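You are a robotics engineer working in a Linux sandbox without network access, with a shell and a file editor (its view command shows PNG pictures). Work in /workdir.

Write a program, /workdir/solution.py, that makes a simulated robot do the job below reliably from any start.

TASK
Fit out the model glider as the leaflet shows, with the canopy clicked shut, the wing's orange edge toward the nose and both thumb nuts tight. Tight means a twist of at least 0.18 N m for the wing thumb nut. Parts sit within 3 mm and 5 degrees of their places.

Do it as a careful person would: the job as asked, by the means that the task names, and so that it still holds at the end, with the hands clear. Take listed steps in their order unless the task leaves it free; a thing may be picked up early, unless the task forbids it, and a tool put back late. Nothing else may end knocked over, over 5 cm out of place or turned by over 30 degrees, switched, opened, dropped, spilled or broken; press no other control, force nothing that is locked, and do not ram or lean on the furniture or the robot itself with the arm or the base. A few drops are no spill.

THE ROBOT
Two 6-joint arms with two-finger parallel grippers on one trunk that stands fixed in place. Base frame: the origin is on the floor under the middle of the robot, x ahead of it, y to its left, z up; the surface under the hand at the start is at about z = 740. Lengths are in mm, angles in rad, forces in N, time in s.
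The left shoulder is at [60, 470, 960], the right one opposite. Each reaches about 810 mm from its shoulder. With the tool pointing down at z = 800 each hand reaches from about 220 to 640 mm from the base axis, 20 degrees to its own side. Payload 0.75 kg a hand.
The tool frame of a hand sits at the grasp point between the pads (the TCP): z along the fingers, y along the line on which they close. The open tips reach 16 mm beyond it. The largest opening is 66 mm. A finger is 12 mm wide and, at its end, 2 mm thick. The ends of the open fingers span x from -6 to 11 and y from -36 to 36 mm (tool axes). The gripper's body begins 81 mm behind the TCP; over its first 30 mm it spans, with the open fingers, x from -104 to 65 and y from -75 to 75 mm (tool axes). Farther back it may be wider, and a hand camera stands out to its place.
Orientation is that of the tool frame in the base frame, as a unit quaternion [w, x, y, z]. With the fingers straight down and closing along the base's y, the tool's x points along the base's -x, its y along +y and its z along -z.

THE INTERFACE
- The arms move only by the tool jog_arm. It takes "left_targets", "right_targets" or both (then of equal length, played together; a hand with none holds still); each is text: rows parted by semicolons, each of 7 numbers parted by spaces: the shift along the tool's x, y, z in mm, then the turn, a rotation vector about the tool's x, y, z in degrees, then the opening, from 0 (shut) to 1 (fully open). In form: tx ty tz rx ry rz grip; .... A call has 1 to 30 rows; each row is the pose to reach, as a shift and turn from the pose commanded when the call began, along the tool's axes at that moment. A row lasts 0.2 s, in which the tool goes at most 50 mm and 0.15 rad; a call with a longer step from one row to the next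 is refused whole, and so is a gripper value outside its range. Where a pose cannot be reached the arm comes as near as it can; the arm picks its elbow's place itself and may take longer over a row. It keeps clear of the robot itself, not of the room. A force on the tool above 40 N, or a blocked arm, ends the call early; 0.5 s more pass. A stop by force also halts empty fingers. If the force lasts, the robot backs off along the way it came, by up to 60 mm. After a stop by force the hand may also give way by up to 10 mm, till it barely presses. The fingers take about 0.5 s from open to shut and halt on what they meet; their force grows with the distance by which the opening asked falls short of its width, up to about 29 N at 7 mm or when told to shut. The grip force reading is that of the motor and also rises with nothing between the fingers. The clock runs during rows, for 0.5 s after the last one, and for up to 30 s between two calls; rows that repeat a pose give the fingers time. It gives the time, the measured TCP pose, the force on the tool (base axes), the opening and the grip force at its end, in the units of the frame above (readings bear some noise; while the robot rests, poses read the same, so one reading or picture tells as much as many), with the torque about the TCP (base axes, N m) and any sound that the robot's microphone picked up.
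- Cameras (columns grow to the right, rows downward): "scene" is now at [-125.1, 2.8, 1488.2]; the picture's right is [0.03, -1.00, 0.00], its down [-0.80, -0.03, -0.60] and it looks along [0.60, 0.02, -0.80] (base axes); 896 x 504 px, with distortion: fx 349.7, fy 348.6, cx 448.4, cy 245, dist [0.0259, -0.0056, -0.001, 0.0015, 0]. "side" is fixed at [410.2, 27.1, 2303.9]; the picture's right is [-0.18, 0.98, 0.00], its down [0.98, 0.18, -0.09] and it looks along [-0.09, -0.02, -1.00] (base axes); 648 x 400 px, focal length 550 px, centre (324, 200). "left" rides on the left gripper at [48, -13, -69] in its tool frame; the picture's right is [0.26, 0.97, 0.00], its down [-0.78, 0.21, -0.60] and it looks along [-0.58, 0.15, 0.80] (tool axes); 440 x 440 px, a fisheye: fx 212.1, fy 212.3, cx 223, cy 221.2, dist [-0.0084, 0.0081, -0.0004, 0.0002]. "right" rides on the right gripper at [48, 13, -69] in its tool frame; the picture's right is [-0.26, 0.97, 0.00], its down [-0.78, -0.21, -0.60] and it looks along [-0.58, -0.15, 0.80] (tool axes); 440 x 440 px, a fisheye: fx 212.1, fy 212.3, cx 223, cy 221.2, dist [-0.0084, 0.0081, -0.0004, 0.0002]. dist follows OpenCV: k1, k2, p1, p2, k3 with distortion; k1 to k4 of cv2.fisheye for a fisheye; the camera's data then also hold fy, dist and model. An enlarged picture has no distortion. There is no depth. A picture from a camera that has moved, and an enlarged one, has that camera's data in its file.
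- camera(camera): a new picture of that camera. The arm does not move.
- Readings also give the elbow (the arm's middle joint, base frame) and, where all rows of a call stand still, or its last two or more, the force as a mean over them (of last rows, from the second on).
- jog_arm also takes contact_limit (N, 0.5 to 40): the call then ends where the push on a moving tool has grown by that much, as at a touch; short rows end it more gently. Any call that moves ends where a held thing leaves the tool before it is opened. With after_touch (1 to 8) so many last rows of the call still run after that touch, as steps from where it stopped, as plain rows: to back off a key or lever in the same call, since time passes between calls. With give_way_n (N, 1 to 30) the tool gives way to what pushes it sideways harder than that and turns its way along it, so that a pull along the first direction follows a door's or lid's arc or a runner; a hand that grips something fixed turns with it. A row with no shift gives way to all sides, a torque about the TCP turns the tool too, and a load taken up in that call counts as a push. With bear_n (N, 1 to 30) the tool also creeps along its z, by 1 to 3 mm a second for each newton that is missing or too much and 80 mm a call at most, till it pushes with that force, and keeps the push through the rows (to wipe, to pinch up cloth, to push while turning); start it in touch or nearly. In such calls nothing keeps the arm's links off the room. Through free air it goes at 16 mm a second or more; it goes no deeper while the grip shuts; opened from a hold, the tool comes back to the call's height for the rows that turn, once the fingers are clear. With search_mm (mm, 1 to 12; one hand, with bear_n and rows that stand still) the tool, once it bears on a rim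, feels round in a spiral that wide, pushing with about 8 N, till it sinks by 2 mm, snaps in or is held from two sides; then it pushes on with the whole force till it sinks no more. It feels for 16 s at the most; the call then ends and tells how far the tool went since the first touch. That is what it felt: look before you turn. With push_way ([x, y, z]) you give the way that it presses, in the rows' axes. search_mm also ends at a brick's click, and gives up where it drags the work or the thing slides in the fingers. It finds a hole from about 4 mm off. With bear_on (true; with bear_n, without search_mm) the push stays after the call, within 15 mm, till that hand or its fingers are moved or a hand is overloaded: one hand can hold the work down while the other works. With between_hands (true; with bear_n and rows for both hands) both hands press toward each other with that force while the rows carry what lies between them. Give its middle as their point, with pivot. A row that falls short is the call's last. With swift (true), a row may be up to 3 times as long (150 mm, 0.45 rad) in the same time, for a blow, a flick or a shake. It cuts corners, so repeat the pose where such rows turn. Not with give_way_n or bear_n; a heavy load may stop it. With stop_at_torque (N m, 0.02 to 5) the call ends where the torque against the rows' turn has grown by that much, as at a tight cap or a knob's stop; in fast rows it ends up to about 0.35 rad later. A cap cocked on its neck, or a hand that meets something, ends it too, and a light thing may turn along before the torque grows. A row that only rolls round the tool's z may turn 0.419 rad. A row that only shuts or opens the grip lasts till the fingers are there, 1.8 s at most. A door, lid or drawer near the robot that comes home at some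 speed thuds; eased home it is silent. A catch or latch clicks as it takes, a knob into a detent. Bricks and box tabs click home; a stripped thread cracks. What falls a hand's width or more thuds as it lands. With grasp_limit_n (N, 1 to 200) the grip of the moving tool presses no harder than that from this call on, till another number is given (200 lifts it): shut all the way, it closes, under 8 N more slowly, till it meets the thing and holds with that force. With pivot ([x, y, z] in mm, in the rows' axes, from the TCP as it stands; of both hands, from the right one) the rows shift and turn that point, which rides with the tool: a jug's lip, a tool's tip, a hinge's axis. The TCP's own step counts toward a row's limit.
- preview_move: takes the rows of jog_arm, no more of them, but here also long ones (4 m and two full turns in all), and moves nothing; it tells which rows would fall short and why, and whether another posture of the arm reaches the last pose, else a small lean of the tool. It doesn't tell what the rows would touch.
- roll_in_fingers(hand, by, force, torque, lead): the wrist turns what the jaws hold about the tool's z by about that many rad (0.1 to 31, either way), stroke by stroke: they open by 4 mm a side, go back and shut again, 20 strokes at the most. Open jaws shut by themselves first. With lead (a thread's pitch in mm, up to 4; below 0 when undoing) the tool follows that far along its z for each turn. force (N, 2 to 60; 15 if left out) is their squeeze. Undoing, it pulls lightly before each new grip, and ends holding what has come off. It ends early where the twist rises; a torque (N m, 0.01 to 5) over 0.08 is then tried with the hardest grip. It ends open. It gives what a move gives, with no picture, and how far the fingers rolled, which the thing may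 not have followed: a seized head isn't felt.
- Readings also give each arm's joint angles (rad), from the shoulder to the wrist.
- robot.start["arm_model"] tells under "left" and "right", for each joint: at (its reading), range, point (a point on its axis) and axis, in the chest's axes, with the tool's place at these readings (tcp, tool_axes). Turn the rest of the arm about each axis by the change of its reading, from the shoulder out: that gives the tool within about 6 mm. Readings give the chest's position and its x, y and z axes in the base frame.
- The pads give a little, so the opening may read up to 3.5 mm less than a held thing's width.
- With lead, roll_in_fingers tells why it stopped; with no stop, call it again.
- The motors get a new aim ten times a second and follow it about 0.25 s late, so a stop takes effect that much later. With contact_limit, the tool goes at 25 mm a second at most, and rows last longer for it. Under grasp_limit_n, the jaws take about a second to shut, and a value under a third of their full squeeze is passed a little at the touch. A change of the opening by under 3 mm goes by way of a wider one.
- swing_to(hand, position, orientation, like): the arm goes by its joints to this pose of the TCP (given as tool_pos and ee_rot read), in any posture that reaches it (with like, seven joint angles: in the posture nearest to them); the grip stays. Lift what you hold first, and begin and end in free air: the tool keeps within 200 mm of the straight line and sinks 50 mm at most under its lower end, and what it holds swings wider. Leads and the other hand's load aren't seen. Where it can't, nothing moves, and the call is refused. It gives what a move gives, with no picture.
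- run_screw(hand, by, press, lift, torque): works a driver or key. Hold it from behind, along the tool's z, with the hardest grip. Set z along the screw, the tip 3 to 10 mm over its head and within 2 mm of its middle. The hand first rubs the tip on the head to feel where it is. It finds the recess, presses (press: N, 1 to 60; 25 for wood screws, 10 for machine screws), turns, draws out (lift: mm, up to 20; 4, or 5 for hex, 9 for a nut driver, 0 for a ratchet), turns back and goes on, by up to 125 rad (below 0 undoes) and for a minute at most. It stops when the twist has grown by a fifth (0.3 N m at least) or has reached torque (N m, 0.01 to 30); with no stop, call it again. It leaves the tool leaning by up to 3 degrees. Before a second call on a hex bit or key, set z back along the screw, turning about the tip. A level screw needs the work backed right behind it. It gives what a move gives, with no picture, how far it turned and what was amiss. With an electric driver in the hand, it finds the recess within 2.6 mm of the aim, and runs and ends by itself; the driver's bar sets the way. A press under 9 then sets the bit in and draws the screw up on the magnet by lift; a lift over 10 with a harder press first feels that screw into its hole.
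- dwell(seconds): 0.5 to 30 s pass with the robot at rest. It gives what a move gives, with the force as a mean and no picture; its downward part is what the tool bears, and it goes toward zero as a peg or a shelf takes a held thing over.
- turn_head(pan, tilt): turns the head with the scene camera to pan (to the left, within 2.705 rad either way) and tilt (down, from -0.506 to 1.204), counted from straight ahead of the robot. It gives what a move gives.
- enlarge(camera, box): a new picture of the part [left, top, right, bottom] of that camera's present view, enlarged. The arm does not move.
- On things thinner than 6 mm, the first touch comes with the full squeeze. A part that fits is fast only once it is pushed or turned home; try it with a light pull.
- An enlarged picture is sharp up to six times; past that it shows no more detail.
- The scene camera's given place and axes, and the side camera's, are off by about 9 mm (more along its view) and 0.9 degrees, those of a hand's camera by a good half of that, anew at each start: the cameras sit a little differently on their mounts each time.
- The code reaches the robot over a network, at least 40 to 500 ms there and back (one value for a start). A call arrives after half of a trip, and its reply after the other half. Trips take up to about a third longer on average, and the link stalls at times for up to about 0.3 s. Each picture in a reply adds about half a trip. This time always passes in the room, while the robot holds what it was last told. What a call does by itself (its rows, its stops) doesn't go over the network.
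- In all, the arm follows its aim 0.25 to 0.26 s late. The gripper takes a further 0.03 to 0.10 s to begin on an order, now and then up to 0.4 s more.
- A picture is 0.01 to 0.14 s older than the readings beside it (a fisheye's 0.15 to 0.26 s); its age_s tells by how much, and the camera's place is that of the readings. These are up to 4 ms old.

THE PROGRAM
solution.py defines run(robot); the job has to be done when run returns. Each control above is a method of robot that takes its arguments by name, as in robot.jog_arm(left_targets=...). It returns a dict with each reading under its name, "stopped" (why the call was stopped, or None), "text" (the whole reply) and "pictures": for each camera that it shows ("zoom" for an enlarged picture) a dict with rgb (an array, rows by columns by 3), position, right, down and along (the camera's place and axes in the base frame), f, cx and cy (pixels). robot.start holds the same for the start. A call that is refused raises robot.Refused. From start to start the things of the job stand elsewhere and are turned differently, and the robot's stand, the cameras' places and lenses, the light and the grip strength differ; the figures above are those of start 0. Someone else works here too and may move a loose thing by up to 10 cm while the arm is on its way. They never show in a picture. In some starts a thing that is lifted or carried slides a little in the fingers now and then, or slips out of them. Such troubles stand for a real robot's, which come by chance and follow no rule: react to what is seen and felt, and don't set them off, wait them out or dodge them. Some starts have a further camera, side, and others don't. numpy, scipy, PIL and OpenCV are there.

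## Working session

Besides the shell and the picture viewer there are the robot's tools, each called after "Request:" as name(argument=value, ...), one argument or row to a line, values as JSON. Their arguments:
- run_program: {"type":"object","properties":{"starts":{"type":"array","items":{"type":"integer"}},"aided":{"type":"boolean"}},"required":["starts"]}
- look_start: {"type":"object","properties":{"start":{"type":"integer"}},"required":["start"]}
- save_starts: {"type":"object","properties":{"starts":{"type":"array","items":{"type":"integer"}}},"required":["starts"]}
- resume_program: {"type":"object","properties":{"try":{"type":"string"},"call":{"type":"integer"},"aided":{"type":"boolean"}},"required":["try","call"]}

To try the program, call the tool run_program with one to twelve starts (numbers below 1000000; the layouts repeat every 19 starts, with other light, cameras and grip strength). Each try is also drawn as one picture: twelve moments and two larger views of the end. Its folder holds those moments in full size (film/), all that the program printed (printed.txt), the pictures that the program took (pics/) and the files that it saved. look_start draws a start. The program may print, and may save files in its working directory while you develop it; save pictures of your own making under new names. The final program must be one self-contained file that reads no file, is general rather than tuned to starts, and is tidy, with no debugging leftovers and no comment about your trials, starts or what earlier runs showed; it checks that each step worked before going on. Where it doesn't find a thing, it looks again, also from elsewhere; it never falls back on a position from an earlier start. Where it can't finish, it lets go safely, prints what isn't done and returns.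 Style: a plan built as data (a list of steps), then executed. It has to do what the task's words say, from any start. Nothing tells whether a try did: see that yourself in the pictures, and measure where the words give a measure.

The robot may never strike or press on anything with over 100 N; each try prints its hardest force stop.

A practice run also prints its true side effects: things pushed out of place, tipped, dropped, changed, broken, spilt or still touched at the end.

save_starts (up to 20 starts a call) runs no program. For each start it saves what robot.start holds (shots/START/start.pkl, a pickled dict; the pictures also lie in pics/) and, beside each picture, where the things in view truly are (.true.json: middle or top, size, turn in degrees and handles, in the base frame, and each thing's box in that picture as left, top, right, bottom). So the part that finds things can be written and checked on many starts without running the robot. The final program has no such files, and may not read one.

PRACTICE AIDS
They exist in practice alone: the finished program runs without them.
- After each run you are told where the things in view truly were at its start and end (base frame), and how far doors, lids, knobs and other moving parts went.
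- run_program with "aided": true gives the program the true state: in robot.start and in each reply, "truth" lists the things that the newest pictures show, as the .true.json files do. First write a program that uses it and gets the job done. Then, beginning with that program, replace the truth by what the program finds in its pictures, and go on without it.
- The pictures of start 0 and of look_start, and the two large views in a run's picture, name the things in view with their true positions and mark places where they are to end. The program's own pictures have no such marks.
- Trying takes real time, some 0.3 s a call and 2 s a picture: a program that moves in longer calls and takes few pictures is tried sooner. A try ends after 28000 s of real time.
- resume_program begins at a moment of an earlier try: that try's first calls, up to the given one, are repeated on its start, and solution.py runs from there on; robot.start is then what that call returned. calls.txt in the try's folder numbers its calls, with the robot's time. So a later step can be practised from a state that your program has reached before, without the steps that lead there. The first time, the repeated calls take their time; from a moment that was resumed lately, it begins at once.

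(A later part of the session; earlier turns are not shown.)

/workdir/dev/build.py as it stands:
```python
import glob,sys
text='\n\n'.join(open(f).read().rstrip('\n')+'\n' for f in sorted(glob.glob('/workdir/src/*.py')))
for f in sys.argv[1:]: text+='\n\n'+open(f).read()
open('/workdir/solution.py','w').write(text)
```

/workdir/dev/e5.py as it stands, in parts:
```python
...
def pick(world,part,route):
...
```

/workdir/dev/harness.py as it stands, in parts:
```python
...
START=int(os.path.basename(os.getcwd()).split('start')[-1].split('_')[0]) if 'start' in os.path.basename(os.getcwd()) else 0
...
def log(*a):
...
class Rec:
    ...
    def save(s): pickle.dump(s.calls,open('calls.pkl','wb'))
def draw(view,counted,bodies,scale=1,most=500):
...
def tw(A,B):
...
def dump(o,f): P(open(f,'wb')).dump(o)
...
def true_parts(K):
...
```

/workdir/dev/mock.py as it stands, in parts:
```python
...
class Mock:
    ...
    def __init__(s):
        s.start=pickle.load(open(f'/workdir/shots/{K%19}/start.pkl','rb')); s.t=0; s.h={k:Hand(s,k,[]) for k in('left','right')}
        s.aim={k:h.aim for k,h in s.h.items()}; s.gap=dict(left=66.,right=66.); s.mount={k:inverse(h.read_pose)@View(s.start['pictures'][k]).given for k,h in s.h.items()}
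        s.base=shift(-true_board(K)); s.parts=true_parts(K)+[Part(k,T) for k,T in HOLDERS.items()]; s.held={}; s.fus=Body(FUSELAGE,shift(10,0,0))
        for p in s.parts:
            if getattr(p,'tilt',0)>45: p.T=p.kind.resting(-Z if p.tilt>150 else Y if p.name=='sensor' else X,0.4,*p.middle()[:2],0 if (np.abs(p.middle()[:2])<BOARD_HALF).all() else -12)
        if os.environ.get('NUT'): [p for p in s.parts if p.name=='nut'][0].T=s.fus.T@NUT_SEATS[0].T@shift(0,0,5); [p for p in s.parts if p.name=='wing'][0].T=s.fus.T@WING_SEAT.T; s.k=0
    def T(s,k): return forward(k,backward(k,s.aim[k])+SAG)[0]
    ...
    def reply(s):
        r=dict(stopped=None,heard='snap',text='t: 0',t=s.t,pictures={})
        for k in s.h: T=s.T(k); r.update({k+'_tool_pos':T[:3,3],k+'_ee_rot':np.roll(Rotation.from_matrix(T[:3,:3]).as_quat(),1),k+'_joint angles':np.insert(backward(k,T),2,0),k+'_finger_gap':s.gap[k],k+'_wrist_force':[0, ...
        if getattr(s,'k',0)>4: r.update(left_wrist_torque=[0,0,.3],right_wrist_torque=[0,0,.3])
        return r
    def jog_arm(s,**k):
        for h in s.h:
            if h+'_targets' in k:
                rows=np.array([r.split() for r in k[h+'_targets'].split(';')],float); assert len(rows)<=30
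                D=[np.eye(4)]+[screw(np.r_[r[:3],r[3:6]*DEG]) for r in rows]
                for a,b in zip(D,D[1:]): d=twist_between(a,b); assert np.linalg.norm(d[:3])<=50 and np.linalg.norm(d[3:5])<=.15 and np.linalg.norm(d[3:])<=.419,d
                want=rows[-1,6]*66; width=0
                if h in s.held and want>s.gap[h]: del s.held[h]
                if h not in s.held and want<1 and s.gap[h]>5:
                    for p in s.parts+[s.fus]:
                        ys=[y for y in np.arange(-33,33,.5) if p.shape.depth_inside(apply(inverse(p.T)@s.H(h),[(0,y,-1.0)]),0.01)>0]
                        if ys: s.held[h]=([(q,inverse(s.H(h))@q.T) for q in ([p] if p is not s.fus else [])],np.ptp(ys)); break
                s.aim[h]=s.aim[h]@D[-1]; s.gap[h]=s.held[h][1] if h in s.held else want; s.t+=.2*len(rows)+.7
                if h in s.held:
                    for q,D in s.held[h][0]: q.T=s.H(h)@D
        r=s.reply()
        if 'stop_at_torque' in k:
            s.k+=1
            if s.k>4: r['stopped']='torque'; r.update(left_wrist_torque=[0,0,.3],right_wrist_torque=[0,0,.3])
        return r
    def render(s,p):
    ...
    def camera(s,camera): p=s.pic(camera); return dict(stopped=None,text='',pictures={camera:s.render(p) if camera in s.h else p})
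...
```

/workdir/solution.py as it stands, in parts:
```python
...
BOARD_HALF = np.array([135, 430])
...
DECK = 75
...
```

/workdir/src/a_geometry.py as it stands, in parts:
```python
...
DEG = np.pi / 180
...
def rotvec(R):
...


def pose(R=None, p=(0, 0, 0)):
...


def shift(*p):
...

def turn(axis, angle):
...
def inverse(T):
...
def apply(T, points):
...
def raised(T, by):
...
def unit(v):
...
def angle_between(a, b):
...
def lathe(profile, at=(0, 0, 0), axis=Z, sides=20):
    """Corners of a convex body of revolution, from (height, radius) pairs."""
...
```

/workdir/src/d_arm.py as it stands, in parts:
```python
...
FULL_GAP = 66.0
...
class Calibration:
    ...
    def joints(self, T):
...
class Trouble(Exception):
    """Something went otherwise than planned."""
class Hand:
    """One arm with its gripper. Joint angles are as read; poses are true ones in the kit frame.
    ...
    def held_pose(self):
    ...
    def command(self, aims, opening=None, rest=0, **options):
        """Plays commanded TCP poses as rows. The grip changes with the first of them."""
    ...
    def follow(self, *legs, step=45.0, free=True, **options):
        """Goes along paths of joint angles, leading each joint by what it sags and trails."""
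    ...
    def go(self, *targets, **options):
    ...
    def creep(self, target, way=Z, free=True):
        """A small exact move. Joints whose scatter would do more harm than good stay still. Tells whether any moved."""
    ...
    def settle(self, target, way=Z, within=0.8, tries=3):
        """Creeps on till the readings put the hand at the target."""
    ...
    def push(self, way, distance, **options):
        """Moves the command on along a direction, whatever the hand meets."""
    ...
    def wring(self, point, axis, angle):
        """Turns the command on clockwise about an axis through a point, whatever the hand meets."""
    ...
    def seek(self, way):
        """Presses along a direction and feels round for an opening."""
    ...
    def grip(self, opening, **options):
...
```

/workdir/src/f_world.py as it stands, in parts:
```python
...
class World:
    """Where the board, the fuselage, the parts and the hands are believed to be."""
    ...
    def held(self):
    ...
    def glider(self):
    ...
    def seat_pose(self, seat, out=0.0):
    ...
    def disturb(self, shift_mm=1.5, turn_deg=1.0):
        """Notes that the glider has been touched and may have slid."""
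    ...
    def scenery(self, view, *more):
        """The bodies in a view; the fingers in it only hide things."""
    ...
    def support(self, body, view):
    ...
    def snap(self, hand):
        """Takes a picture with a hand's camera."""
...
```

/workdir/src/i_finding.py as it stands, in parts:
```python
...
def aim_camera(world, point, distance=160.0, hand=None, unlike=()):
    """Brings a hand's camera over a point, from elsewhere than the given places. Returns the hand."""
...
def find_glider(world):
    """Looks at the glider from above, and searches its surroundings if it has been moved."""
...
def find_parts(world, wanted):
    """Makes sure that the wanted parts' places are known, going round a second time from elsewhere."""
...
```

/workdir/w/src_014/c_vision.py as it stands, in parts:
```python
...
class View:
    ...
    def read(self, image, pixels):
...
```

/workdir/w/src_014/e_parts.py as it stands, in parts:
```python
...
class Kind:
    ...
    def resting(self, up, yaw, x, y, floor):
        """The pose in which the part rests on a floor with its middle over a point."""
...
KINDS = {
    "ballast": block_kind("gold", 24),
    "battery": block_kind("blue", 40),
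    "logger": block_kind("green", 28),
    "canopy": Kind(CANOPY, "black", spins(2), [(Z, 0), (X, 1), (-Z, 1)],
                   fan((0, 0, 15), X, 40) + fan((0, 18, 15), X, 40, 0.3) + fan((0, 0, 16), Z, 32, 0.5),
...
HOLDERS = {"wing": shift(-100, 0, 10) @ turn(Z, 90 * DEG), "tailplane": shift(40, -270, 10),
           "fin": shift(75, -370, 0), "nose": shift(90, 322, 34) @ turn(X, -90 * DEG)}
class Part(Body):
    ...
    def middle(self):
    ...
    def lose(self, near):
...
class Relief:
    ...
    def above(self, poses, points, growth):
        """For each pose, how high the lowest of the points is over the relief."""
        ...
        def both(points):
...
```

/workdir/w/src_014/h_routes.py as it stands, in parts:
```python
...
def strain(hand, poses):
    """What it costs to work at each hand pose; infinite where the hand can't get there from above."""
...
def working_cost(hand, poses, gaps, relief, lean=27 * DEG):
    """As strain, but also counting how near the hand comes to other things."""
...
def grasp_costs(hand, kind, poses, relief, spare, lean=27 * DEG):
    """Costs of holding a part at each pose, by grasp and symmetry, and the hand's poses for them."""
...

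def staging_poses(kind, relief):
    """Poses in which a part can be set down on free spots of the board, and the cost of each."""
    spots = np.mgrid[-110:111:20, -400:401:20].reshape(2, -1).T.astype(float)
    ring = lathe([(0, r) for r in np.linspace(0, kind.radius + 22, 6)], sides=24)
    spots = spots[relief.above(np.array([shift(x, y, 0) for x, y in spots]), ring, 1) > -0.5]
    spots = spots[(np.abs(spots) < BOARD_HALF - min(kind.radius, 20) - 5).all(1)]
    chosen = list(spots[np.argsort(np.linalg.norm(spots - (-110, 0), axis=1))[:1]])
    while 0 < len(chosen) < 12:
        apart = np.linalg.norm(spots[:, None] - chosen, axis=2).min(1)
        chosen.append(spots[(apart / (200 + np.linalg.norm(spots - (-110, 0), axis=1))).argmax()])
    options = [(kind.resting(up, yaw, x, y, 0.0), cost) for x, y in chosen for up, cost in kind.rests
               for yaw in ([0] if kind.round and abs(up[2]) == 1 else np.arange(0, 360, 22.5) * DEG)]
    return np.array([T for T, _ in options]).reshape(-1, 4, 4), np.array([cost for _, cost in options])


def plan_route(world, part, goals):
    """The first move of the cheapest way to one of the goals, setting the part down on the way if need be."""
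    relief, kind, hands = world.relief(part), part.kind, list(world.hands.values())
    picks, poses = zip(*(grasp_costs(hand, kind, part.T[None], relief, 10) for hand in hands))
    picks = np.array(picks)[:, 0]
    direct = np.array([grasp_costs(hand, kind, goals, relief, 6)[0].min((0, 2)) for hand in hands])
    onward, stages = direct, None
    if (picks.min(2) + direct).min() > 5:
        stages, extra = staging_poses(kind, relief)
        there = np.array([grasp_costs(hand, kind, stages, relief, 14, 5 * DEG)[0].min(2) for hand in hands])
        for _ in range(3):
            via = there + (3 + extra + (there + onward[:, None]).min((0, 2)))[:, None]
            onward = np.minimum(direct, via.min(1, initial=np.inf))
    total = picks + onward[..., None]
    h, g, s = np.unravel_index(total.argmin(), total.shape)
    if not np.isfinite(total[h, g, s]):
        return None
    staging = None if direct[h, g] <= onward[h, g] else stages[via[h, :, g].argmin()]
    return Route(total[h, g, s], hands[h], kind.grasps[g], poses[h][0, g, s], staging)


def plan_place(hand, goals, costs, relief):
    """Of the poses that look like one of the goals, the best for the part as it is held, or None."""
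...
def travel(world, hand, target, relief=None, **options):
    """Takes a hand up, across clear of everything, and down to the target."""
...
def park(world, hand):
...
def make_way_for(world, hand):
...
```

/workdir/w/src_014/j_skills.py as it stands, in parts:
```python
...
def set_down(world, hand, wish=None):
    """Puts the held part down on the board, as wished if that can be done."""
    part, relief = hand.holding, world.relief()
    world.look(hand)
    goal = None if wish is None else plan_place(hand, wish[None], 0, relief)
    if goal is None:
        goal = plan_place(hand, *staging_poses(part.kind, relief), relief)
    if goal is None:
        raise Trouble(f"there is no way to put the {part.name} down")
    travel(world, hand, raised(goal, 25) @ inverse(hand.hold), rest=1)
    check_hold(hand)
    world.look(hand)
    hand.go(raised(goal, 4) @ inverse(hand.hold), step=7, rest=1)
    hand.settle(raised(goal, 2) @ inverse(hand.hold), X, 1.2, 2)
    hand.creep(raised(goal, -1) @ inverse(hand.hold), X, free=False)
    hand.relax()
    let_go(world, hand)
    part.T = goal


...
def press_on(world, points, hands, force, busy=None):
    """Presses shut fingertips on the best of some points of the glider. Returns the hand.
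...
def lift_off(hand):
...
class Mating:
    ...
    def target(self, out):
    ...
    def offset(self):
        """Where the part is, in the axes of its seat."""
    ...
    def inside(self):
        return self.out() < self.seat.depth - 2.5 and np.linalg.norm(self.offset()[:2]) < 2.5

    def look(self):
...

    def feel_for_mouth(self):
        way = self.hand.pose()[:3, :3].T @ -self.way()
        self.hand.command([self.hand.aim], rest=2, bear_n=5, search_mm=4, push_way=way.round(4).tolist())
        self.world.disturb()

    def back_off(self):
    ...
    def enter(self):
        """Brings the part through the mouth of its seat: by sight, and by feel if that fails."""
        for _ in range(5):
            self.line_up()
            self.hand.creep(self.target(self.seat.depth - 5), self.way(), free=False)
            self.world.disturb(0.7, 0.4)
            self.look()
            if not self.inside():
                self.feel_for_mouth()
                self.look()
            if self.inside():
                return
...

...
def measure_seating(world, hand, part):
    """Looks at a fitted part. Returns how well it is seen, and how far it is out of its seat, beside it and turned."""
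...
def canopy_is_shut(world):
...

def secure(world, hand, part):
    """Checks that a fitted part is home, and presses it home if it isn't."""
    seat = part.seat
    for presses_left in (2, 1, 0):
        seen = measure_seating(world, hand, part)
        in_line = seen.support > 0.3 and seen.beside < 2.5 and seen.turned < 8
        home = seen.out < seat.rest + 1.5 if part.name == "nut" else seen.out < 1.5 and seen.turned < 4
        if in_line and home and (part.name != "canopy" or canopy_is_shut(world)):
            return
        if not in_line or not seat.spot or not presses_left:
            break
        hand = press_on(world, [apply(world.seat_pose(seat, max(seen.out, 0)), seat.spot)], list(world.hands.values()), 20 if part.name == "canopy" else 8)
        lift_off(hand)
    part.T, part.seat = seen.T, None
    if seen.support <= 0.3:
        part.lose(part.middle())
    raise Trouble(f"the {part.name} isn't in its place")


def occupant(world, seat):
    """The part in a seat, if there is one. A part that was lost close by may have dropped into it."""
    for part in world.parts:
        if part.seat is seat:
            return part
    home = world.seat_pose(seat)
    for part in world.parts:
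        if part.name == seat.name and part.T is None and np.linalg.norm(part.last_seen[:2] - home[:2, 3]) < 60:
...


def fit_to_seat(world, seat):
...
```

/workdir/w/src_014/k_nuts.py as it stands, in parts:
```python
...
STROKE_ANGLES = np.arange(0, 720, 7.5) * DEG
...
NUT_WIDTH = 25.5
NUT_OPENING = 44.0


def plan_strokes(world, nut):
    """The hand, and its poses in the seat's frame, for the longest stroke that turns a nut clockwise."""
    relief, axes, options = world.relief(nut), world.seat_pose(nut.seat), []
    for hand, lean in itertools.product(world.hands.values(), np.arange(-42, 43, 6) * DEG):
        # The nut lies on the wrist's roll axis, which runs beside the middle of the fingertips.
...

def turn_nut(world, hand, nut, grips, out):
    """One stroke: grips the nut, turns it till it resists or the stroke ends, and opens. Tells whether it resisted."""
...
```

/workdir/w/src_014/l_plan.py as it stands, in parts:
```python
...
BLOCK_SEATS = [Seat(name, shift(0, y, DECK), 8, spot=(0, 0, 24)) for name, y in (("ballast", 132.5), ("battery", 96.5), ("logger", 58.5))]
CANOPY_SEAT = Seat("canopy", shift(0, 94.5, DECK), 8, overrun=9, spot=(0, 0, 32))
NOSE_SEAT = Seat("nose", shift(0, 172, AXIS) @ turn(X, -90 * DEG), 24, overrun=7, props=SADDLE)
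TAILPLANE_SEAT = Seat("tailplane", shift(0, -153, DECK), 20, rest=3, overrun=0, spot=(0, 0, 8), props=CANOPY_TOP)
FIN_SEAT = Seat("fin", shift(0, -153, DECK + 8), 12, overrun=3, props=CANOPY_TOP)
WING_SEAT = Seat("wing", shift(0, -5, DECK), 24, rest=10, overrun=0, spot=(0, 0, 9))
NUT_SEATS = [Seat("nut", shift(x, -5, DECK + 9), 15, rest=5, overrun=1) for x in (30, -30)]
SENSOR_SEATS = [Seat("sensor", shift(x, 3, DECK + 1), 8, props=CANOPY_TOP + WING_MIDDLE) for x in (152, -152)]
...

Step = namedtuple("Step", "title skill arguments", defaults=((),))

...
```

```bash
cd /workdir; python3 - <<'E'
def sub(f,a,b):
    s=open(f).read(); assert s.count(a)==1,(f,a,s.count(a)); open(f,'w').write(s.replace(a,b))
f='src/j_skills.py'
sub(f,'''        return self.out() < self.seat.depth - 2.5 and np.linalg.norm(self.offset()[:2]) < 2.5
''','''        return -5 < self.out() < self.seat.depth - 2.5 and np.linalg.norm(self.offset()[:2]) < 2.5
''')
sub(f,'''    def feel_for_mouth(self):
        way = self.hand.pose()[:3, :3].T @ -self.way()
        self.hand.command([self.hand.aim], rest=2, bear_n=5, search_mm=4, push_way=way.round(4).tolist())
        self.world.disturb()
''','''    def try_mouth(self):
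        self.hand.creep(self.target(self.seat.depth - 5), self.way(), free=False)
        if self.out() > self.seat.depth - 3 and np.linalg.norm(self.offset()[:2]) < 2:
            self.hand.push(-self.way(), 4)
        self.world.disturb(0.7, 0.4)

    def feel_for_mouth(self):
        self.hand.seek(-self.way())
        self.world.disturb()
''')
sub(f,'''            self.hand.creep(self.target(self.seat.depth - 5), self.way(), free=False)
            self.world.disturb(0.7, 0.4)
            self.look()
            if not self.inside():
''','''            self.try_mouth()
            self.look()
            if not self.inside():
''')
sub(f,'''    if goal is None:
        raise Trouble(f"there is no way to put the {part.name} down")
''','''    if goal is None:
        goal = plan_place(hand, poses_as_held(hand, relief), 0, relief)
    if goal is None:
        raise Trouble(f"there is no way to put the {part.name} down")
''')
s=open(f).read()
i=s.index('def secure('); j=s.index('def occupant')
s=s[:i]+'''def secure(world, hand, part):
    """Checks that a fitted part is home, from a second side if in doubt, and presses it home if it isn't."""
    seat, presses, viewpoints = part.seat, 0, []
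    while True:
        seen, slack = measure_seating(world, hand, part), 2.4 if presses or viewpoints else 1.5
        in_line = seen.support > 0.3 and seen.beside < 2.5 and seen.turned < 8
        home = seen.out < seat.rest + slack if part.name == "nut" else seen.out < slack and seen.turned < 4.5
        if in_line and home and (part.name != "canopy" or canopy_is_shut(world)):
            return
        if in_line and seat.spot and presses < 2:
            spot = apply(world.seat_pose(seat, max(seen.out, 0)), seat.spot)
            hand = press_on(world, [spot], list(world.hands.values()), 20 if part.name == "canopy" else 8)
            lift_off(hand)
            presses += 1
        elif not viewpoints:
            viewpoints.append(hand.calibration.camera(hand.joints)[:3, 3])
            hand = aim_camera(world, part.middle(), 70, unlike=viewpoints)
        else:
            break
    part.T, part.seat = seen.T, None
    if seen.support <= 0.3:
        part.lose(part.middle())
    raise Trouble(f"the {part.name} isn't in its place")


'''+s[j:]
s+='''

# ---------------------------------------------------------------- bringing a wingtip within reach

SWING = 18 * DEG
# Open fingers astride the near wing, and the point that the stand turns about when they push the wing round.
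ASTRIDE = np.array([shift(-125, -1, DECK - 2) @ turn(Z, yaw) @ turn(Y, np.pi + lean) for yaw in (0, np.pi) for lean in np.arange(-30, 31, 7.5) * DEG])
PIVOT = shift(26, 20, 0)


def swung(world, angle):
    """The fuselage's pose once it is turned on its stand."""
    return world.fuselage.T @ PIVOT @ turn(Z, angle) @ inverse(PIVOT)


def swing_glider(world, angle):
    relief, hands = world.relief(), list(world.hands.values())
    costs = np.array([working_cost(hand, world.fuselage.T @ ASTRIDE, FULL_GAP, relief) + strain(hand, swung(world, angle) @ ASTRIDE) for hand in hands])
    if not np.isfinite(costs.min()):
        raise Trouble("no hand can turn the glider")
    number, attitude = np.unravel_index(costs.argmin(), costs.shape)
    hand, astride = hands[number], ASTRIDE[attitude]
    make_way_for(world, hand)
    travel(world, hand, raised(world.fuselage.T @ astride, 30), relief, opening=FULL_GAP, rest=1)
    world.look(hand)
    hand.go(world.fuselage.T @ astride, step=7)
    # The hand goes further than the wing by the room between the fingers and by what the arm gives.
    hand.go(*[swung(world, share * (angle + np.sign(angle) * 4.5 * DEG)) @ astride for share in (0.33, 0.67, 1)], step=4, free=False, rest=1)
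    motion = swung(world, angle) @ inverse(world.fuselage.T)
    for body in world.glider():
        body.T = motion @ body.T
    world.disturb(6, 4)
    world.look(hand)
    hand.go(world.fuselage.T @ astride, raised(world.fuselage.T @ astride, 50), step=7)
    find_glider(world)


def bring_within_reach(world, seat):
    """Turns the glider a little toward one hand if a seat is too far from both."""
    def route_cost(angle):
        routes = [plan_route(world, part, (swung(world, angle) @ seat.T)[None]) for part in loose]
        return min((route.cost for route in routes if route), default=np.inf)

    relief, heading = world.relief(), rotvec(world.fuselage.T)[2]
    if min(grasp_costs(hand, KINDS[seat.name], world.seat_pose(seat)[None], relief, 6)[0].min() for hand in world.hands.values()) < 3:
        return
    loose = [part for part in world.parts if part.name == seat.name and not part.seat]
    find_parts(world, loose)
    angle = min((SWING - heading, -SWING - heading), key=route_cost)
    if abs(angle) > 6 * DEG:
        swing_glider(world, angle)
'''
open(f,'w').write(s)

f='src/h_routes.py'
s=open(f).read()
i=s.index('def staging_poses'); j=s.index('def plan_route')
s=s[:i]+'''def free_spots(kind, relief):
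    """Spots that are spread over the board and have room for a part."""
    spots = np.mgrid[-110:111:20, -400:401:20].reshape(2, -1).T.astype(float)
    ring = lathe([(0, r) for r in np.linspace(0, kind.radius + 22, 6)], sides=24)
    spots = spots[relief.above(np.array([shift(x, y, 0) for x, y in spots]), ring, 1) > -0.5]
    spots = spots[(np.abs(spots) < BOARD_HALF - min(kind.radius, 20) - 5).all(1)]
    chosen = list(spots[np.argsort(np.linalg.norm(spots - (-110, 0), axis=1))[:1]])
    while 0 < len(chosen) < 12:
        apart = np.linalg.norm(spots[:, None] - chosen, axis=2).min(1)
        chosen.append(spots[(apart / (200 + np.linalg.norm(spots - (-110, 0), axis=1))).argmax()])
    return chosen


def staging_poses(kind, relief):
    """Poses in which a part can be set down on the board, and the cost of each."""
    options = [(kind.resting(up, yaw, x, y, 0.0), cost) for x, y in free_spots(kind, relief) for up, cost in kind.rests
               for yaw in ([0] if kind.round and abs(up[2]) == 1 else np.arange(0, 360, 22.5) * DEG)]
    return np.array([T for T, _ in options]).reshape(-1, 4, 4), np.array([cost for _, cost in options])


def poses_as_held(hand, relief):
    """Poses in which the held part is just over the board, however it lies in the fingers."""
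    kind = hand.holding.kind
    return np.array([kind.resting(-hand.hold[2, :3], yaw, x, y, floor) for x, y in free_spots(kind, relief)
                     for yaw in np.arange(0, 360, 90) * DEG for floor in (0, 6)]).reshape(-1, 4, 4)


'''+s[j:]
open(f,'w').write(s)

f='src/k_nuts.py'
s=open(f).read()
i=s.index('def turn_nut')
s=s[:i]+'''def pull_tight(hand, axes):
    """Turns a nut that resists on in small steps. Tells whether it is tight, allowing for the friction in the readings."""
    before = 0.0
    for _ in range(12):
        twist = hand.twist(axes[:3, 2])
        if twist > TIGHT + FRICTION + 0.06 or min(twist, before) > TIGHT + FRICTION:
            return True
        before = twist
        if hand.wring(axes[:3, 3], axes[:3, 2], 0.025):
            break
    return False


def turn_nut(world, hand, seat, grips, out):
    """One stroke: grips the nut, turns it till it resists or the stroke ends, and opens.

    Returns how many of the stroke's poses were passed, and whether the nut is tight.
    """
    axes = world.seat_pose(seat, out)
    hand.settle(axes @ grips[0], unit((axes @ grips[0])[:3, 1]), 1.0, 3)
    hand.grip(0)
    if not NUT_WIDTH - 5 < hand.gap < NUT_WIDTH + 3:
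        raise Trouble("the fingers missed the nut")
    path = hand.calibration.joints(axes @ grips)
    path += hand.joints - path[0]
    stopped = hand.follow(path[1:], step=7 if out > 1.2 else 3, free=False, stop_at_torque=0.15)
    resists = stopped or hand.twist(Z) > FRICTION + 0.08
    tight = bool(resists) and hand.gap > NUT_WIDTH - 8 and pull_tight(hand, axes @ shift(0, 0, 10))
    passed = np.abs(path - hand.joints).max(1).argmin() + 1
    hand.grip(NUT_OPENING)
    world.disturb()
    return passed, tight


def tighten(world, seat):
    """Screws a nut down stroke by stroke, watching it sink, and pulls it tight."""
    if not occupant(world, seat):
        fit_to_seat(world, seat)
    nut, out, unseen = occupant(world, seat), None, 0
    hand, grips = plan_strokes(world, nut)
    make_way_for(world, hand)
    travel(world, hand, world.seat_pose(seat, 22) @ grips[0], opening=NUT_OPENING, rest=1)
    for _ in range(int(NUT_TURNS * 2 * np.pi / STROKE_ANGLES[len(grips) - 1]) + 4):
        seen = measure_seating(world, hand, nut)
        unseen = 0 if seen.support > 0.3 else unseen + 1
        if unseen > 1:
            nut.lose(nut.middle())
            raise Trouble("the nut isn't on its stud")
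        out = np.clip(seen.out, 0, seat.rest + 1) if out is None else np.clip(seen.out, max(out - 1, 0), out + 0.5)
        hand.go(world.seat_pose(seat, out + 1) @ grips[0], step=7, rest=1)
        passed, tight = turn_nut(world, hand, seat, grips, out)
        out = max(out - NUT_PITCH * STROKE_ANGLES[passed - 1] / (2 * np.pi), 0)
        if tight:
            break
        hand.follow(hand.calibration.joints(world.seat_pose(seat, out + 2) @ grips[:passed][::-1]), step=7, rest=1)
    hand.go(raised(hand.pose(), 30), step=10)
    hand.grip(FULL_GAP)
    if not tight:
        raise Trouble("the nut doesn't get tight")
    if min(out, measure_seating(world, hand, nut).out) > 1.5:
        raise Trouble("the nut jams above the wing")
'''
s=s.replace('''NUT_OPENING = 44.0
''','''NUT_OPENING = 44.0
NUT_PITCH = 1.0
NUT_TURNS = 8
# The twist that is asked for, and the most that the joints' friction adds to its reading, in N m.
TIGHT = 0.18
FRICTION = 0.18
''')
open(f,'w').write(s)

f='src/l_plan.py'
s=open(f).read()
i=s.index('Step = namedtuple')
s=s[:i]+'''def check_canopy(world):
    """Shuts the canopy again if it has been heard to spring open."""
    if not canopy_is_shut(world):
        fit_to_seat(world, CANOPY_SEAT)


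def withdraw(world):
    for hand in world.hands.values():
        park(world, hand)


Step = namedtuple("Step", "title skill arguments", defaults=((),))

PLAN = [
    Step("find the kit", find_kit),
    Step("see where the parts lie", survey),
    *[Step(f"put the {seat.name} in its pocket", fit_to_seat, (seat,)) for seat in BLOCK_SEATS],
    Step("click the canopy shut", fit_to_seat, (CANOPY_SEAT,)),
    Step("push the nose onto its peg", fit_to_seat, (NOSE_SEAT,)),
    Step("see that the canopy is still shut", check_canopy),
    Step("clear the way for tail and wing", clear_the_way, ([TAILPLANE_SEAT, FIN_SEAT, WING_SEAT],)),
    Step("put the tailplane on its pins", fit_to_seat, (TAILPLANE_SEAT,)),
    Step("push the fin on", fit_to_seat, (FIN_SEAT,)),
    Step("put the wing on its studs", fit_to_seat, (WING_SEAT,)),
    Step("put the far thumb nut on", fit_to_seat, (NUT_SEATS[0],)),
    Step("tighten the far thumb nut", tighten, (NUT_SEATS[0],)),
    Step("put the near thumb nut on", fit_to_seat, (NUT_SEATS[1],)),
    Step("tighten the near thumb nut", tighten, (NUT_SEATS[1],)),
    Step("bring the far wingtip within reach", bring_within_reach, (SENSOR_SEATS[0],)),
    Step("put the far wingtip sensor in", fit_to_seat, (SENSOR_SEATS[0],)),
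    Step("put the near wingtip sensor in", fit_to_seat, (SENSOR_SEATS[1],)),
    Step("see that the canopy is shut at the end", check_canopy),
    Step("take the hands clear", withdraw),
]
ATTEMPTS = 4


def attempt(world, skill, *arguments):
    """Runs a skill. Returns what went wrong, if anything did."""
    try:
        skill(world, *arguments)
    except Exception as trouble:
        return str(trouble) or type(trouble).__name__
    return None


def carry_out(world, step):
    """Tries a step till it works, tidying up after each failure. Returns the last trouble if it never does."""
    for _ in range(ATTEMPTS):
        trouble = attempt(world, step.skill, *step.arguments)
        if not trouble:
            break
        print(f"Couldn't {step.title}: {trouble}.")
        if world.base is not None:
            attempt(world, recover)
    return trouble


def run(robot):
    world = World(robot)
    for number, step in enumerate(PLAN):
        if carry_out(world, step):
            attempt(world, withdraw)
            print("Not done: " + "; ".join(left.title for left in PLAN[number:-1]) + ".")
            return
    print("The glider is fitted out.")
'''
open(f,'w').write(s)
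E
cat > dev/wrap.py <<'E'

import functools
def safe(f):
    def g(*a,**k):
        try: return f(*a,**k)
        except Exception as e: log('DEVERR',repr(e)[:100])
    return g
@safe
def ck(o,name):
    os.makedirs('ck',exist_ok=True); dump(o,'ck/%s%04d.pkl'%(name,ROB.n if ROB else 0))
def jpg(name,im): os.makedirs('ck',exist_ok=True); cv2.imwrite('ck/%04d_%s.jpg'%(ROB.n,name),im,[cv2.IMWRITE_JPEG_QUALITY,88])
def r1(v): return '['+' '.join('%.1f'%x for x in np.ravel(v)).replace('-0.0','0').replace('.0','')+']'
def r2(v): return '['+' '.join('%.2f'%x for x in np.ravel(v)).replace('0.','.')+']'
LASTZOOM=[None]
_zoom=World.zoom
def zoom(world,*a,**k): LASTZOOM[0]=_zoom(world,*a,**k); return LASTZOOM[0]
World.zoom=zoom
_look=World.look
def look(world,hand,view=None,**k):
    view=view or world.snap(hand); ck((world,hand.side,view),'look'); LASTZOOM[0]=view
    T0=hand.pose(); H0=hand.hold
    view=_look(world,hand,view,**k)
    @safe
    def rest():
        log('see',hand.side[0],'d',r1(tw(T0,hand.pose())),'fus',r1(tw(shift(10,0,0),world.fuselage.T)[[0,1,5]]),'sup',world.seen and float(world.seen),
            *(['hold',r1(tw(hand.pose()@H0,hand.held_pose())),hand.hold_support] if hand.holding else []))
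        ck((world,hand.side,view,LASTZOOM[0] if hand.holding else None),'seen')
    rest()
    return view
World.look=look
def fx(hand): return r1(hand.force)
def wrap_log(owner,name,fmt,pre=None):
    f=getattr(owner,name) if isinstance(owner,type) else globals()[name]
    def g(*a,**k):
        if pre: safe(pre)(*a,**k)
        t=time.process_time(); r=f(*a,**k); dt=time.process_time()-t; m=safe(fmt)(r,*a,**k)
        if m is not None: log(name,*m,*(['%.0fs'%dt] if dt>4 else []))
        return r
    setattr(owner,name,g) if isinstance(owner,type) else globals().__setitem__(name,g)
def lie(p): return None if p.T is None else r1(p.middle())+' up'+r2(p.T[2,:3])
def shot(world,part,view,tag):
    if part.T is not None and view is not None: jpg(tag+'_'+part.name,draw(view,[part],world.scenery(view,part),2))
wrap_log(None,'recognise',lambda r,w,p,v,pl:(shot(w,p,v,'rec'),(p.name,r1(pl),float(r),lie(p)))[1],lambda w,p,v,pl:ck((w,p,v,pl),'rec_'+p.name))
wrap_log(None,'confirm',lambda r,w,h,p:(shot(w,p,LASTZOOM[0],'con'),ck((w,p,LASTZOOM[0]),'con'),(p.name,r,lie(p),p.T is not None and w.support(p,LASTZOOM[0])))[2])
wrap_log(None,'plan_route',lambda r,w,p,g:(p.name,None) if r is None else (p.name,float(r.cost),r.hand.side,'z',r2(r.pick[:3,2]),'w',r.grasp.width,'stage',None if r.staging is None else r1(r.staging[:3,3])+r2(r.staging[2,:3])))
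wrap_log(None,'pick_up',lambda r,w,p,ro:(p.name,r,'gap',ro.hand.gap,fx(ro.hand)))
wrap_log(None,'set_down',lambda r,w,h,*a:(h.side,))
wrap_log(None,'press_on',lambda r,*a:(r.side,r1(r.pose()[:3,3]),'z',r2(r.pose()[:3,2]),fx(r)))
wrap_log(None,'plan_strokes',lambda r,*a:(r[0].side,len(r[1]),'lean',round(angle_between(r[1][0][:3,2],-Z)/DEG)))
wrap_log(None,'turn_nut',lambda r,w,h,s,g,o:('out',float(o),r))
wrap_log(None,'swing_glider',lambda r,w,a:(a/DEG,))
def _ms(r,w,h,p):
    home=p.T; p.T=r.T; safe(shot)(w,p,LASTZOOM[0],'seat'); p.T=home; ck((w,p,LASTZOOM[0]),'seat')
    return (p.name,'sup %.2f out %.1f beside %.1f turned %.1f'%r[:4])
wrap_log(None,'measure_seating',_ms)
def ms(m): return (r1(m.offset()),'rot',r1(tw(m.target(m.out()),m.hand.pose())[3:]),'F',fx(m.hand))
for n in('look','line_up','try_mouth','feel_for_mouth','push_home','back_off'): wrap_log(Mating,n,lambda r,m,*a:ms(m))
wrap_log(Hand,'push',lambda r,h,way,d,**k:(h.side[0],float(d),r1(h.pose()[:3,3]),fx(h)))
wrap_log(Hand,'creep',lambda r,h,T,*a,**k:(h.side[0],r1(tw(T,h.pose())),fx(h)) if r else None)
wrap_log(Hand,'grip',lambda r,h,o,**k:(float(o),h.gap,r1(h.pose()[:3,3])))
wrap_log(Hand,'twist',lambda r,h,a:(r,'gap',h.gap,r1(h.pose()[:3,3]),'yaw %.3f'%np.arctan2(*h.pose()[1::-1,1]),fx(h)))
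@safe
def report(world):
    for t in true_parts(START):
        ps=[p for p in world.parts if p.name==t.name and p.T is not None]
        p=min(ps,key=lambda p:np.linalg.norm(p.middle()-t.middle())) if ps else None
        log('FOUND',t.name,'tilt',t.tilt,*(('MISSING',) if p is None else (r1(p.middle()-t.middle()),'tilt',round(angle_between(p.T[:3,2],Z)/DEG))))
def cheat(world):
    for t in true_parts(START):
        p=[p for p in world.parts if p.name==t.name and p.T is None][0]; p.T=t.T
        if t.tilt>45: p.T=p.kind.resting(-Z if t.tilt>150 else Y if p.name=='sensor' else X,0.4,*t.middle()[:2],0 if (np.abs(t.middle()[:2])<BOARD_HALF).all() else -12)
    for p in world.parts:
        if p.T is None: p.T=HOLDERS[p.name]
        p.holder=None
class TimeUp(BaseException): pass
LIMIT=[1e9]
_jog=Hand.jog
def jog(h,*a,**k):
    if ROB.t>LIMIT[0]: raise TimeUp()
    return _jog(h,*a,**k)
Hand.jog=jog
def attempt(world,skill,*a):
    try: skill(world,*a)
    except (Trouble,ROB.Refused) as e: log('TROUBLE',repr(e)); return str(e)
    except Exception as e: log('TROUBLE',traceback.format_exc()); return repr(e)[:80]
_carry_out=carry_out
def carry_out(world,step):
    log('=====',step.title); ck((world,step.title),'step')
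    r=_carry_out(world,step)
    if step.title.startswith('see where'): report(world)
    ROB.save(); return r
_run=run
# the plan holds the unwrapped skills
PLAN=[s._replace(skill=globals()[s.skill.__name__]) for s in PLAN]
def run(robot):
    global PLAN,ATTEMPTS
    robot=Rec(robot); t0=time.time(); PLAN,ATTEMPTS,LIMIT[0]=choose(PLAN)
    try: _run(robot)
    except TimeUp: log('TIME UP'); print('time up')
    finally: robot.save(); log('wall',time.time()-t0,robot.wall,time.process_time())
E
cat > dev/full.py <<'E'
def choose(plan): return plan,3,2900
E
cat > dev/part.py <<'E'
def only(plan,*words,find=False):
    keep=[s for s in plan[2:-1] if any(w in s.title for w in words)]
    return plan[:1]+(plan[1:2] if find else [Step('cheat',cheat)])+keep+plan[-1:]
def choose(plan): return only(plan,'wing','nut'),2,1500
E
python3 dev/build.py dev/harness.py dev/wrap.py dev/full.py; sed -i 's/r.update(left_wrist_torque=\[0,0,.3\],right_wrist_torque=\[0,0,.3\])/r.update(left_wrist_torque=[0,0,.5],right_wrist_torque=[0,0,.5])/g' dev/mock.py; (timeout 560 python3 dev/mock.py 14 > /tmp/m14.txt 2>&1 & timeout 560 python3 dev/mock.py 0 > /tmp/m0.txt 2>&1; wait); tail -5 /tmp/m14.txt /tmp/m0.txt; for k in 0 14; do grep -E "=====|TROUBLE|DEVERR|Error|FOUND|wall" /tmp/mock_start$k/log.txt | cut -c1-120; done
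```

```text
[0 0] ===== find the kit
[1 0] TROUBLE Traceback (most recent call last):
    t=time.time(); s.n+=1; r=f(**k); s.wall+=time.time()-t; s.t=r.get('t',s.t); s.calls.append((s.n,n,k,{a:b for a,b in 
TypeError: '>' not supported between instances of 'function' and 'int'
[2 0] TROUBLE Traceback (most recent call last):
    t=time.time(); s.n+=1; r=f(**k); s.wall+=time.time()-t; s.t=r.get('t',s.t); s.calls.append((s.n,n,k,{a:b for a,b in 
TypeError: '>' not supported between instances of 'function' and 'int'
[3 0] TROUBLE Traceback (most recent call last):
    t=time.time(); s.n+=1; r=f(**k); s.wall+=time.time()-t; s.t=r.get('t',s.t); s.calls.append((s.n,n,k,{a:b for a,b in 
TypeError: '>' not supported between instances of 'function' and 'int'
[4 0] TROUBLE Traceback (most recent call last):
    t=time.time(); s.n+=1; r=f(**k); s.wall+=time.time()-t; s.t=r.get('t',s.t); s.calls.append((s.n,n,k,{a:b for a,b in 
TypeError: '>' not supported between instances of 'function' and 'int'
[5 0] TROUBLE Traceback (most recent call last):
    t=time.time(); s.n+=1; r=f(**k); s.wall+=time.time()-t; s.t=r.get('t',s.t); s.calls.append((s.n,n,k,{a:b for a,b in 
TypeError: '>' not supported between instances of 'function' and 'int'
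[6 0] TROUBLE Traceback (most recent call last):
    t=time.time(); s.n+=1; r=f(**k); s.wall+=time.time()-t; s.t=r.get('t',s.t); s.calls.append((s.n,n,k,{a:b for a,b in 
TypeError: '>' not supported between instances of 'function' and 'int'
[7 0] TROUBLE Traceback (most recent call last):
    t=time.time(); s.n+=1; r=f(**k); s.wall+=time.time()-t; s.t=r.get('t',s.t); s.calls.append((s.n,n,k,{a:b for a,b in 
TypeError: '>' not supported between instances of 'function' and 'int'
[7 0] wall 4.0 0 4.75
[0 0] ===== find the kit
[1 0] TROUBLE Traceback (most recent call last):
    t=time.time(); s.n+=1; r=f(**k); s.wall+=time.time()-t; s.t=r.get('t',s.t); s.calls.append((s.n,n,k,{a:b for a,b in 
TypeError: '>' not supported between instances of 'function' and 'int'
[2 0] TROUBLE Traceback (most recent call last):
    t=time.time(); s.n+=1; r=f(**k); s.wall+=time.time()-t; s.t=r.get('t',s.t); s.calls.append((s.n,n,k,{a:b for a,b in 
TypeError: '>' not supported between instances of 'function' and 'int'
[3 0] TROUBLE Traceback (most recent call last):
    t=time.time(); s.n+=1; r=f(**k); s.wall+=time.time()-t; s.t=r.get('t',s.t); s.calls.append((s.n,n,k,{a:b for a,b in 
TypeError: '>' not supported between instances of 'function' and 'int'
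[4 0] TROUBLE Traceback (most recent call last):
    t=time.time(); s.n+=1; r=f(**k); s.wall+=time.time()-t; s.t=r.get('t',s.t); s.calls.append((s.n,n,k,{a:b for a,b in 
TypeError: '>' not supported between instances of 'function' and 'int'
[5 0] TROUBLE Traceback (most recent call last):
    t=time.time(); s.n+=1; r=f(**k); s.wall+=time.time()-t; s.t=r.get('t',s.t); s.calls.append((s.n,n,k,{a:b for a,b in 
TypeError: '>' not supported between instances of 'function' and 'int'
[6 0] TROUBLE Traceback (most recent call last):
    t=time.time(); s.n+=1; r=f(**k); s.wall+=time.time()-t; s.t=r.get('t',s.t); s.calls.append((s.n,n,k,{a:b for a,b in 
TypeError: '>' not supported between instances of 'function' and 'int'
[7 0] TROUBLE Traceback (most recent call last):
    t=time.time(); s.n+=1; r=f(**k); s.wall+=time.time()-t; s.t=r.get('t',s.t); s.calls.append((s.n,n,k,{a:b for a,b in 
TypeError: '>' not supported between instances of 'function' and 'int'
[7 0] wall 3.92 0 4.66tail: option used in invalid context -- 5
```

```bash
cd /workdir; python3 - <<'E'
s=open('dev/mock.py').read()
s=s.replace("s.held={};","s.held={}; s.k=0;")
s=s.replace("if h in s.held and want>s.gap[h]: del s.held[h]","""if h in s.held and want>s.gap[h]:
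                    for q,_ in s.held[h][0]:
                        for seat in BLOCK_SEATS+[CANOPY_SEAT,NOSE_SEAT,TAILPLANE_SEAT,FIN_SEAT,WING_SEAT]+NUT_SEATS+SENSOR_SEATS:
                            G=s.fus.T@seat.T
                            if seat.name==q.name and np.linalg.norm(apply(q.T,q.kind.centre)-apply(G,q.kind.centre))<14:
                                q.out=max(getattr(q,'out',6.5)-1.3,0) if q.name=='nut' else 0; q.T=G@shift(0,0,q.out)
                    del s.held[h]; s.k=0""")
s=s.replace("""            s.k+=1
            if s.k>4: r""","""            s.k=5*any(getattr(q,'out',9)<1.3 for v in s.held.values() for q,_ in v[0])
            if s.k>4: r""")
open('dev/mock.py','w').write(s)
E
(timeout 570 python3 dev/mock.py 14 > /tmp/m14.txt 2>&1 & timeout 570 python3 dev/mock.py 0 > /tmp/m0.txt 2>&1; wait); tail -n 5 /tmp/m14.txt /tmp/m0.txt; for k in 0 14; do grep -E "=====|TROUBLE|DEVERR|Error|FOUND|wall" /tmp/mock_start$k/log.txt | cut -c1-120 | head -50; done
```

```text
==> /tmp/m14.txt <==

==> /tmp/m0.txt <==
[0 0] ===== find the kit
[10 15] ===== see where the parts lie
[28 30] FOUND ballast tilt 0 [0.6 -3.6 4.8] tilt 0
[28 30] FOUND battery tilt 0 [-0.1 -0.2 0.3] tilt 0
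[28 30] FOUND logger tilt 0 [-0.2 0.1 0.2] tilt 0
[28 30] FOUND sensor tilt 90 [0.1 -0.2 0.5] tilt 90
[28 30] FOUND sensor tilt 0 [0 -0.1 0] tilt 0
[28 30] FOUND canopy tilt 0 [-0.1 0.1 0] tilt 0
[28 30] FOUND nut tilt 0 [-0.1 0.4 0.5] tilt 0
[28 30] FOUND nut tilt 0 [-0.5 0.1 0.5] tilt 0
[28 30] ===== put the ballast in its pocket
[64 65] ===== put the battery in its pocket
[102 106] ===== put the logger in its pocket
[147 159] ===== click the canopy shut
[181 195] ===== push the nose onto its peg
[235 264] ===== see that the canopy is still shut
[235 264] ===== clear the way for tail and wing
[235 264] ===== put the tailplane on its pins
[284 322] ===== push the fin on
[0 0] ===== find the kit
[10 14] ===== see where the parts lie
[51 49] FOUND ballast tilt 0 [-0.1 0.1 0.1] tilt 0
[51 49] FOUND battery tilt 0 [-1.3 -1.4 3.8] tilt 0
[51 49] FOUND logger tilt 0 [-0.1 0.1 0.2] tilt 0
[51 49] FOUND sensor tilt 0 [0.1 0 0] tilt 0
[51 49] FOUND sensor tilt 0 [244.1 196 0] tilt 0
[51 49] FOUND canopy tilt 9 [0 0 0.3] tilt 0
[51 49] FOUND nut tilt 0 [-0.2 -0.1 0.5] tilt 0
[51 49] FOUND nut tilt 43 [-0.5 0.1 -2.3] tilt 0
[51 49] ===== put the ballast in its pocket
[101 107] ===== put the battery in its pocket
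[153 172] ===== put the logger in its pocket
[205 236] ===== click the canopy shut
[244 290] ===== push the nose onto its peg
```

```bash
cd /workdir; ps aux | grep -c "mock.py"; grep -E "recognise sensor" /tmp/mock_start14/log.txt | cut -c1-150; cat > dev/part.py <<'E'
def only(plan,*words,find=False):
    keep=[s for s in plan[2:-1] if any(w in s.title for w in words)]
    return plan[:1]+(plan[1:2] if find else [Step('cheat',cheat)])+keep+plan[-1:]
def choose(plan): return (only(plan,'put the wing','far thumb') if START==0 else only(plan,'canopy shut','put the wing','wingtip')),2,1500
E
python3 dev/build.py dev/harness.py dev/wrap.py dev/part.py; (timeout 560 python3 dev/mock.py 14 > /tmp/m14.txt 2>&1 & timeout 560 python3 dev/mock.py 0 > /tmp/m0.txt 2>&1; wait); tail -n 5 /tmp/m14.txt /tmp/m0.txt; for k in 0 14; do grep -E "=====|TROUBLE|DEVERR|Error|wall|turn_nut|swing|plan_" /tmp/mock_start$k/log.txt | cut -c1-140 | head -50; done
```

```text
1
[16 20] recognise sensor [2.2 343.2 0] 0.14 [-4.5 349.6 8.5] up[.00 1.00 -.00]
[22 22] recognise sensor [1.8 339.5 0] 0.0 [-7.3 339.2 8.5] up[-.00 1.00 .00]
[22 22] recognise sensor [109.5 385.6 0] 0.1 [121.5 380.2 8.5] up[.00 1.00 .00]
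[22 22] recognise sensor [121.8 361 0] 0.0 [110.2 340.8 8.5] up[-.00 1.00 .00]
[29 25] recognise sensor [155.1 321.7 -12] 0.06 [145.8 312.5 6] up[-.00 .00 1.00]
[29 25] recognise sensor [148.6 347.4 -12] 0.0 [110 364.3 8.5] up[-.00 1.00 .00]
[33 30] recognise sensor [159.8 -395.7 -12] 0.0 [134.1 -392.4 4] up[.00 1.00 -.00]
[37 32] recognise sensor [191.7 -259.9 -12] 0.62 [170.1 -271 6] up[-.00 .00 1.00] 4s
[252 294] recognise sensor [94.8 335.4 0] 0.0 [112.2 337.2 8.5] up[.00 1.00 .00]
==> /tmp/m14.txt <==
Couldn't put the wing on its studs: the wing isn't in its place.
Couldn't put the wing on its studs: the wing isn't in its place.
Not done: put the wing on its studs; bring the far wingtip within reach; put the far wingtip sensor in; put the near wingtip sensor in.

==> /tmp/m0.txt <==
Couldn't put the wing on its studs: the wing isn't in its place.
Couldn't put the wing on its studs: the wing isn't in its place.
Not done: put the wing on its studs; put the far thumb nut on; tighten the far thumb nut.
[0 0] ===== find the kit
[10 15] ===== cheat
[10 15] ===== put the wing on its studs
[10 15] plan_route wing 1.65 right z [.00 .26 -.97] w 56 stage None
[85 112] TROUBLE Trouble("the wing isn't in its place")
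[92 119] plan_route wing 0.03 right z [-.03 .02 -1.00] w 56 stage None
[130 157] TROUBLE Trouble("the wing isn't in its place")
[138 171] wall 189.8 153.65 180.99
[0 0] ===== find the kit
[10 14] ===== cheat
[10 14] ===== click the canopy shut
[10 14] plan_route canopy 0.19 left z [-.20 -.17 -.97] w 40 stage None
[49 62] ===== put the wing on its studs
[49 62] plan_route wing 1.23 right z [-.00 .50 -.87] w 56 stage None
[124 167] TROUBLE Trouble("the wing isn't in its place")
[131 174] plan_route wing 1.42 left z [.48 -.00 -.88] w 56 stage None
[205 270] TROUBLE Trouble("the wing isn't in its place")
[213 285] wall 227.13 181.97 244.42
```

```bash
cd /workdir; grep -v creep /tmp/mock_start0/log.txt | sed -n '6,60p' | cut -c1-160; grep -E "recognise sensor" -B1 /tmp/mock_start14/log.txt | head -3
```

```text
[10 15] ===== cheat
[10 15] ===== put the wing on its studs
[10 15] plan_route wing 1.65 right z [.00 .26 -.97] w 56 stage None
[12 19] see r d [-0.1 -0.2 0.1 0 0 0] fus [0 0.1 0] sup 0.83
[12 19] confirm wing True [-100.4 0.3 15] up[.00 .00 1.00] 0.86 4s
[17 24] see r d [0.1 0 0 0 0 0] fus [0.1 0.1 0] sup None
[21 29] grip 0.0 56.0 [-98 -38 14.8]
[22 31] pick_up wing True gap 56.0 [0 0 0] 8s
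[26 41] see r d [0 -0.1 -0.1 0 0 0] fus [0 0.1 0] sup 0.56 hold [-0.2 2 -0.5 0 0.1 0] 0.91
[26 41] look [-2.3 -1.6 32.4] rot [-1.2 0.8 -0.1] F [0 0 0] 9s
[30 45] see r d [0 0 0 0 0 0] fus [0 0.1 0] sup 0.61 hold [0 0 0 -0.1 0 0] 0.91
[30 45] look [1.2 -0.6 22] rot [-0.6 0.3 -0.2] F [0 0 0] 9s
[34 53] line_up [1 -0.7 18.6] rot [-0.9 2.1 -0.1] F [0 0 0] 10s
[35 54] try_mouth [2 0.9 20.2] rot [-0.5 2.2 -0.1] F [0 0 0]
[37 54] see r d [0 0 0 0 0 0] fus [0 0 0] sup 0.61 hold [0 0 0 -0.1 0 0] 0.91
[37 54] look [2 0.9 20.2] rot [-0.5 2.2 -0.2] F [0 0 0] 8s
[38 57] push r 10.0 [-26 -6.1 91.5] [0 0 0]
[40 57] see r d [0 0 0 0 0 0] fus [0 0 0] sup 0.62 hold [-0.1 0 0 0.1 0 0] 0.91
[40 57] look [1.9 0.8 10.2] rot [-0.5 2.2 -0.2] F [0 0 0] 10s
[41 58] push_home [4.8 2.3 15] rot [0.1 1.8 -0.4] F [0 0 0] 10s
[42 59] grip 66.0 66.0 [-23.1 -4.6 96]
[44 62] grip 66.0 66.0 [-21 -1.3 152.2]
[45 62] see r d [0 -0.1 0.1 0 0 0] fus [0.1 0.1 0] sup 0.43
[46 62] measure_seating wing sup 0.72 out 15.6 beside 1.9 turned 1.8 8s
[48 63] see r d [0 0.1 -0.1 0 0 0] fus [0 0 0] sup 0.53
[53 71] push r 4.0 [11.5 -4.4 94.6] [0 0 0]
[54 73] push r 4.0 [11.4 -4.5 90.6] [0 0 0]
[55 74] push r 4.0 [11.4 -4.5 86.6] [0 0 0]
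[56 76] push r 4.0 [11.4 -4.5 82.6] [0 0 0]
[57 78] push r 4.0 [11.4 -4.6 78.7] [0 0 0]
[58 80] push r 4.0 [11.3 -4.6 74.7] [0 0 0]
[59 81] push r 4.0 [11.3 -4.6 70.7] [0 0 0]
[59 81] press_on right [11.3 -4.6 70.7] z [.14 -.02 -.99] [0 0 0] 5s
[62 86] grip 66.0 66.0 [17 1 133.9]
[63 86] see r d [0 -0.1 0 0 0 0] fus [0 0 0] sup 0.45
[64 86] measure_seating wing sup 0.78 out 15.0 beside 2.3 turned 2.2 8s
[66 87] see r d [0 0 0.1 0 0 0] fus [0 0.1 0] sup 0.55
[71 96] push r 4.0 [11.8 -4.3 92.8] [0 0 0]
[72 98] push r 4.0 [11.7 -4.3 88.8] [0 0 0]
[73 100] push r 4.0 [11.7 -4.4 84.8] [0 0 0]
[74 101] push r 4.0 [11.7 -4.4 80.8] [0 0 0]
[75 103] push r 4.0 [11.6 -4.5 76.9] [0 0 0]
[76 105] push r 4.0 [11.6 -4.5 72.9] [0 0 0]
[77 106] push r 4.0 [11.5 -4.6 68.9] [0 0 0]
[77 106] press_on right [11.5 -4.6 68.9] z [.12 .00 -.99] [0 0 0] 5s
[80 110] grip 66.0 66.0 [16.2 -0.6 124.4]
[81 110] see r d [0 0 0 0 0 0] fus [0 0.1 0] sup 0.45
[82 110] measure_seating wing sup 0.77 out 15.0 beside 2.1 turned 2.3 9s
[84 112] see r d [0 -0.1 0 0 0 0] fus [0.1 0.1 0] sup 0.43
[85 112] measure_seating wing sup 0.68 out 16.0 beside 1.7 turned 2.4 8s
[85 112] TROUBLE Trouble("the wing isn't in its place")
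[87 114] grip 66.0 66.0 [-47.6 513.8 293.5]
[89 116] grip 66.0 66.0 [-49.2 -6.9 124.8]
[92 119] see r d [0 0 0 0 0 0] fus [0 0 0] sup 0.56
[92 119] plan_route wing 0.03 right z [-.03 .02 -1.00] w 56 stage None
```

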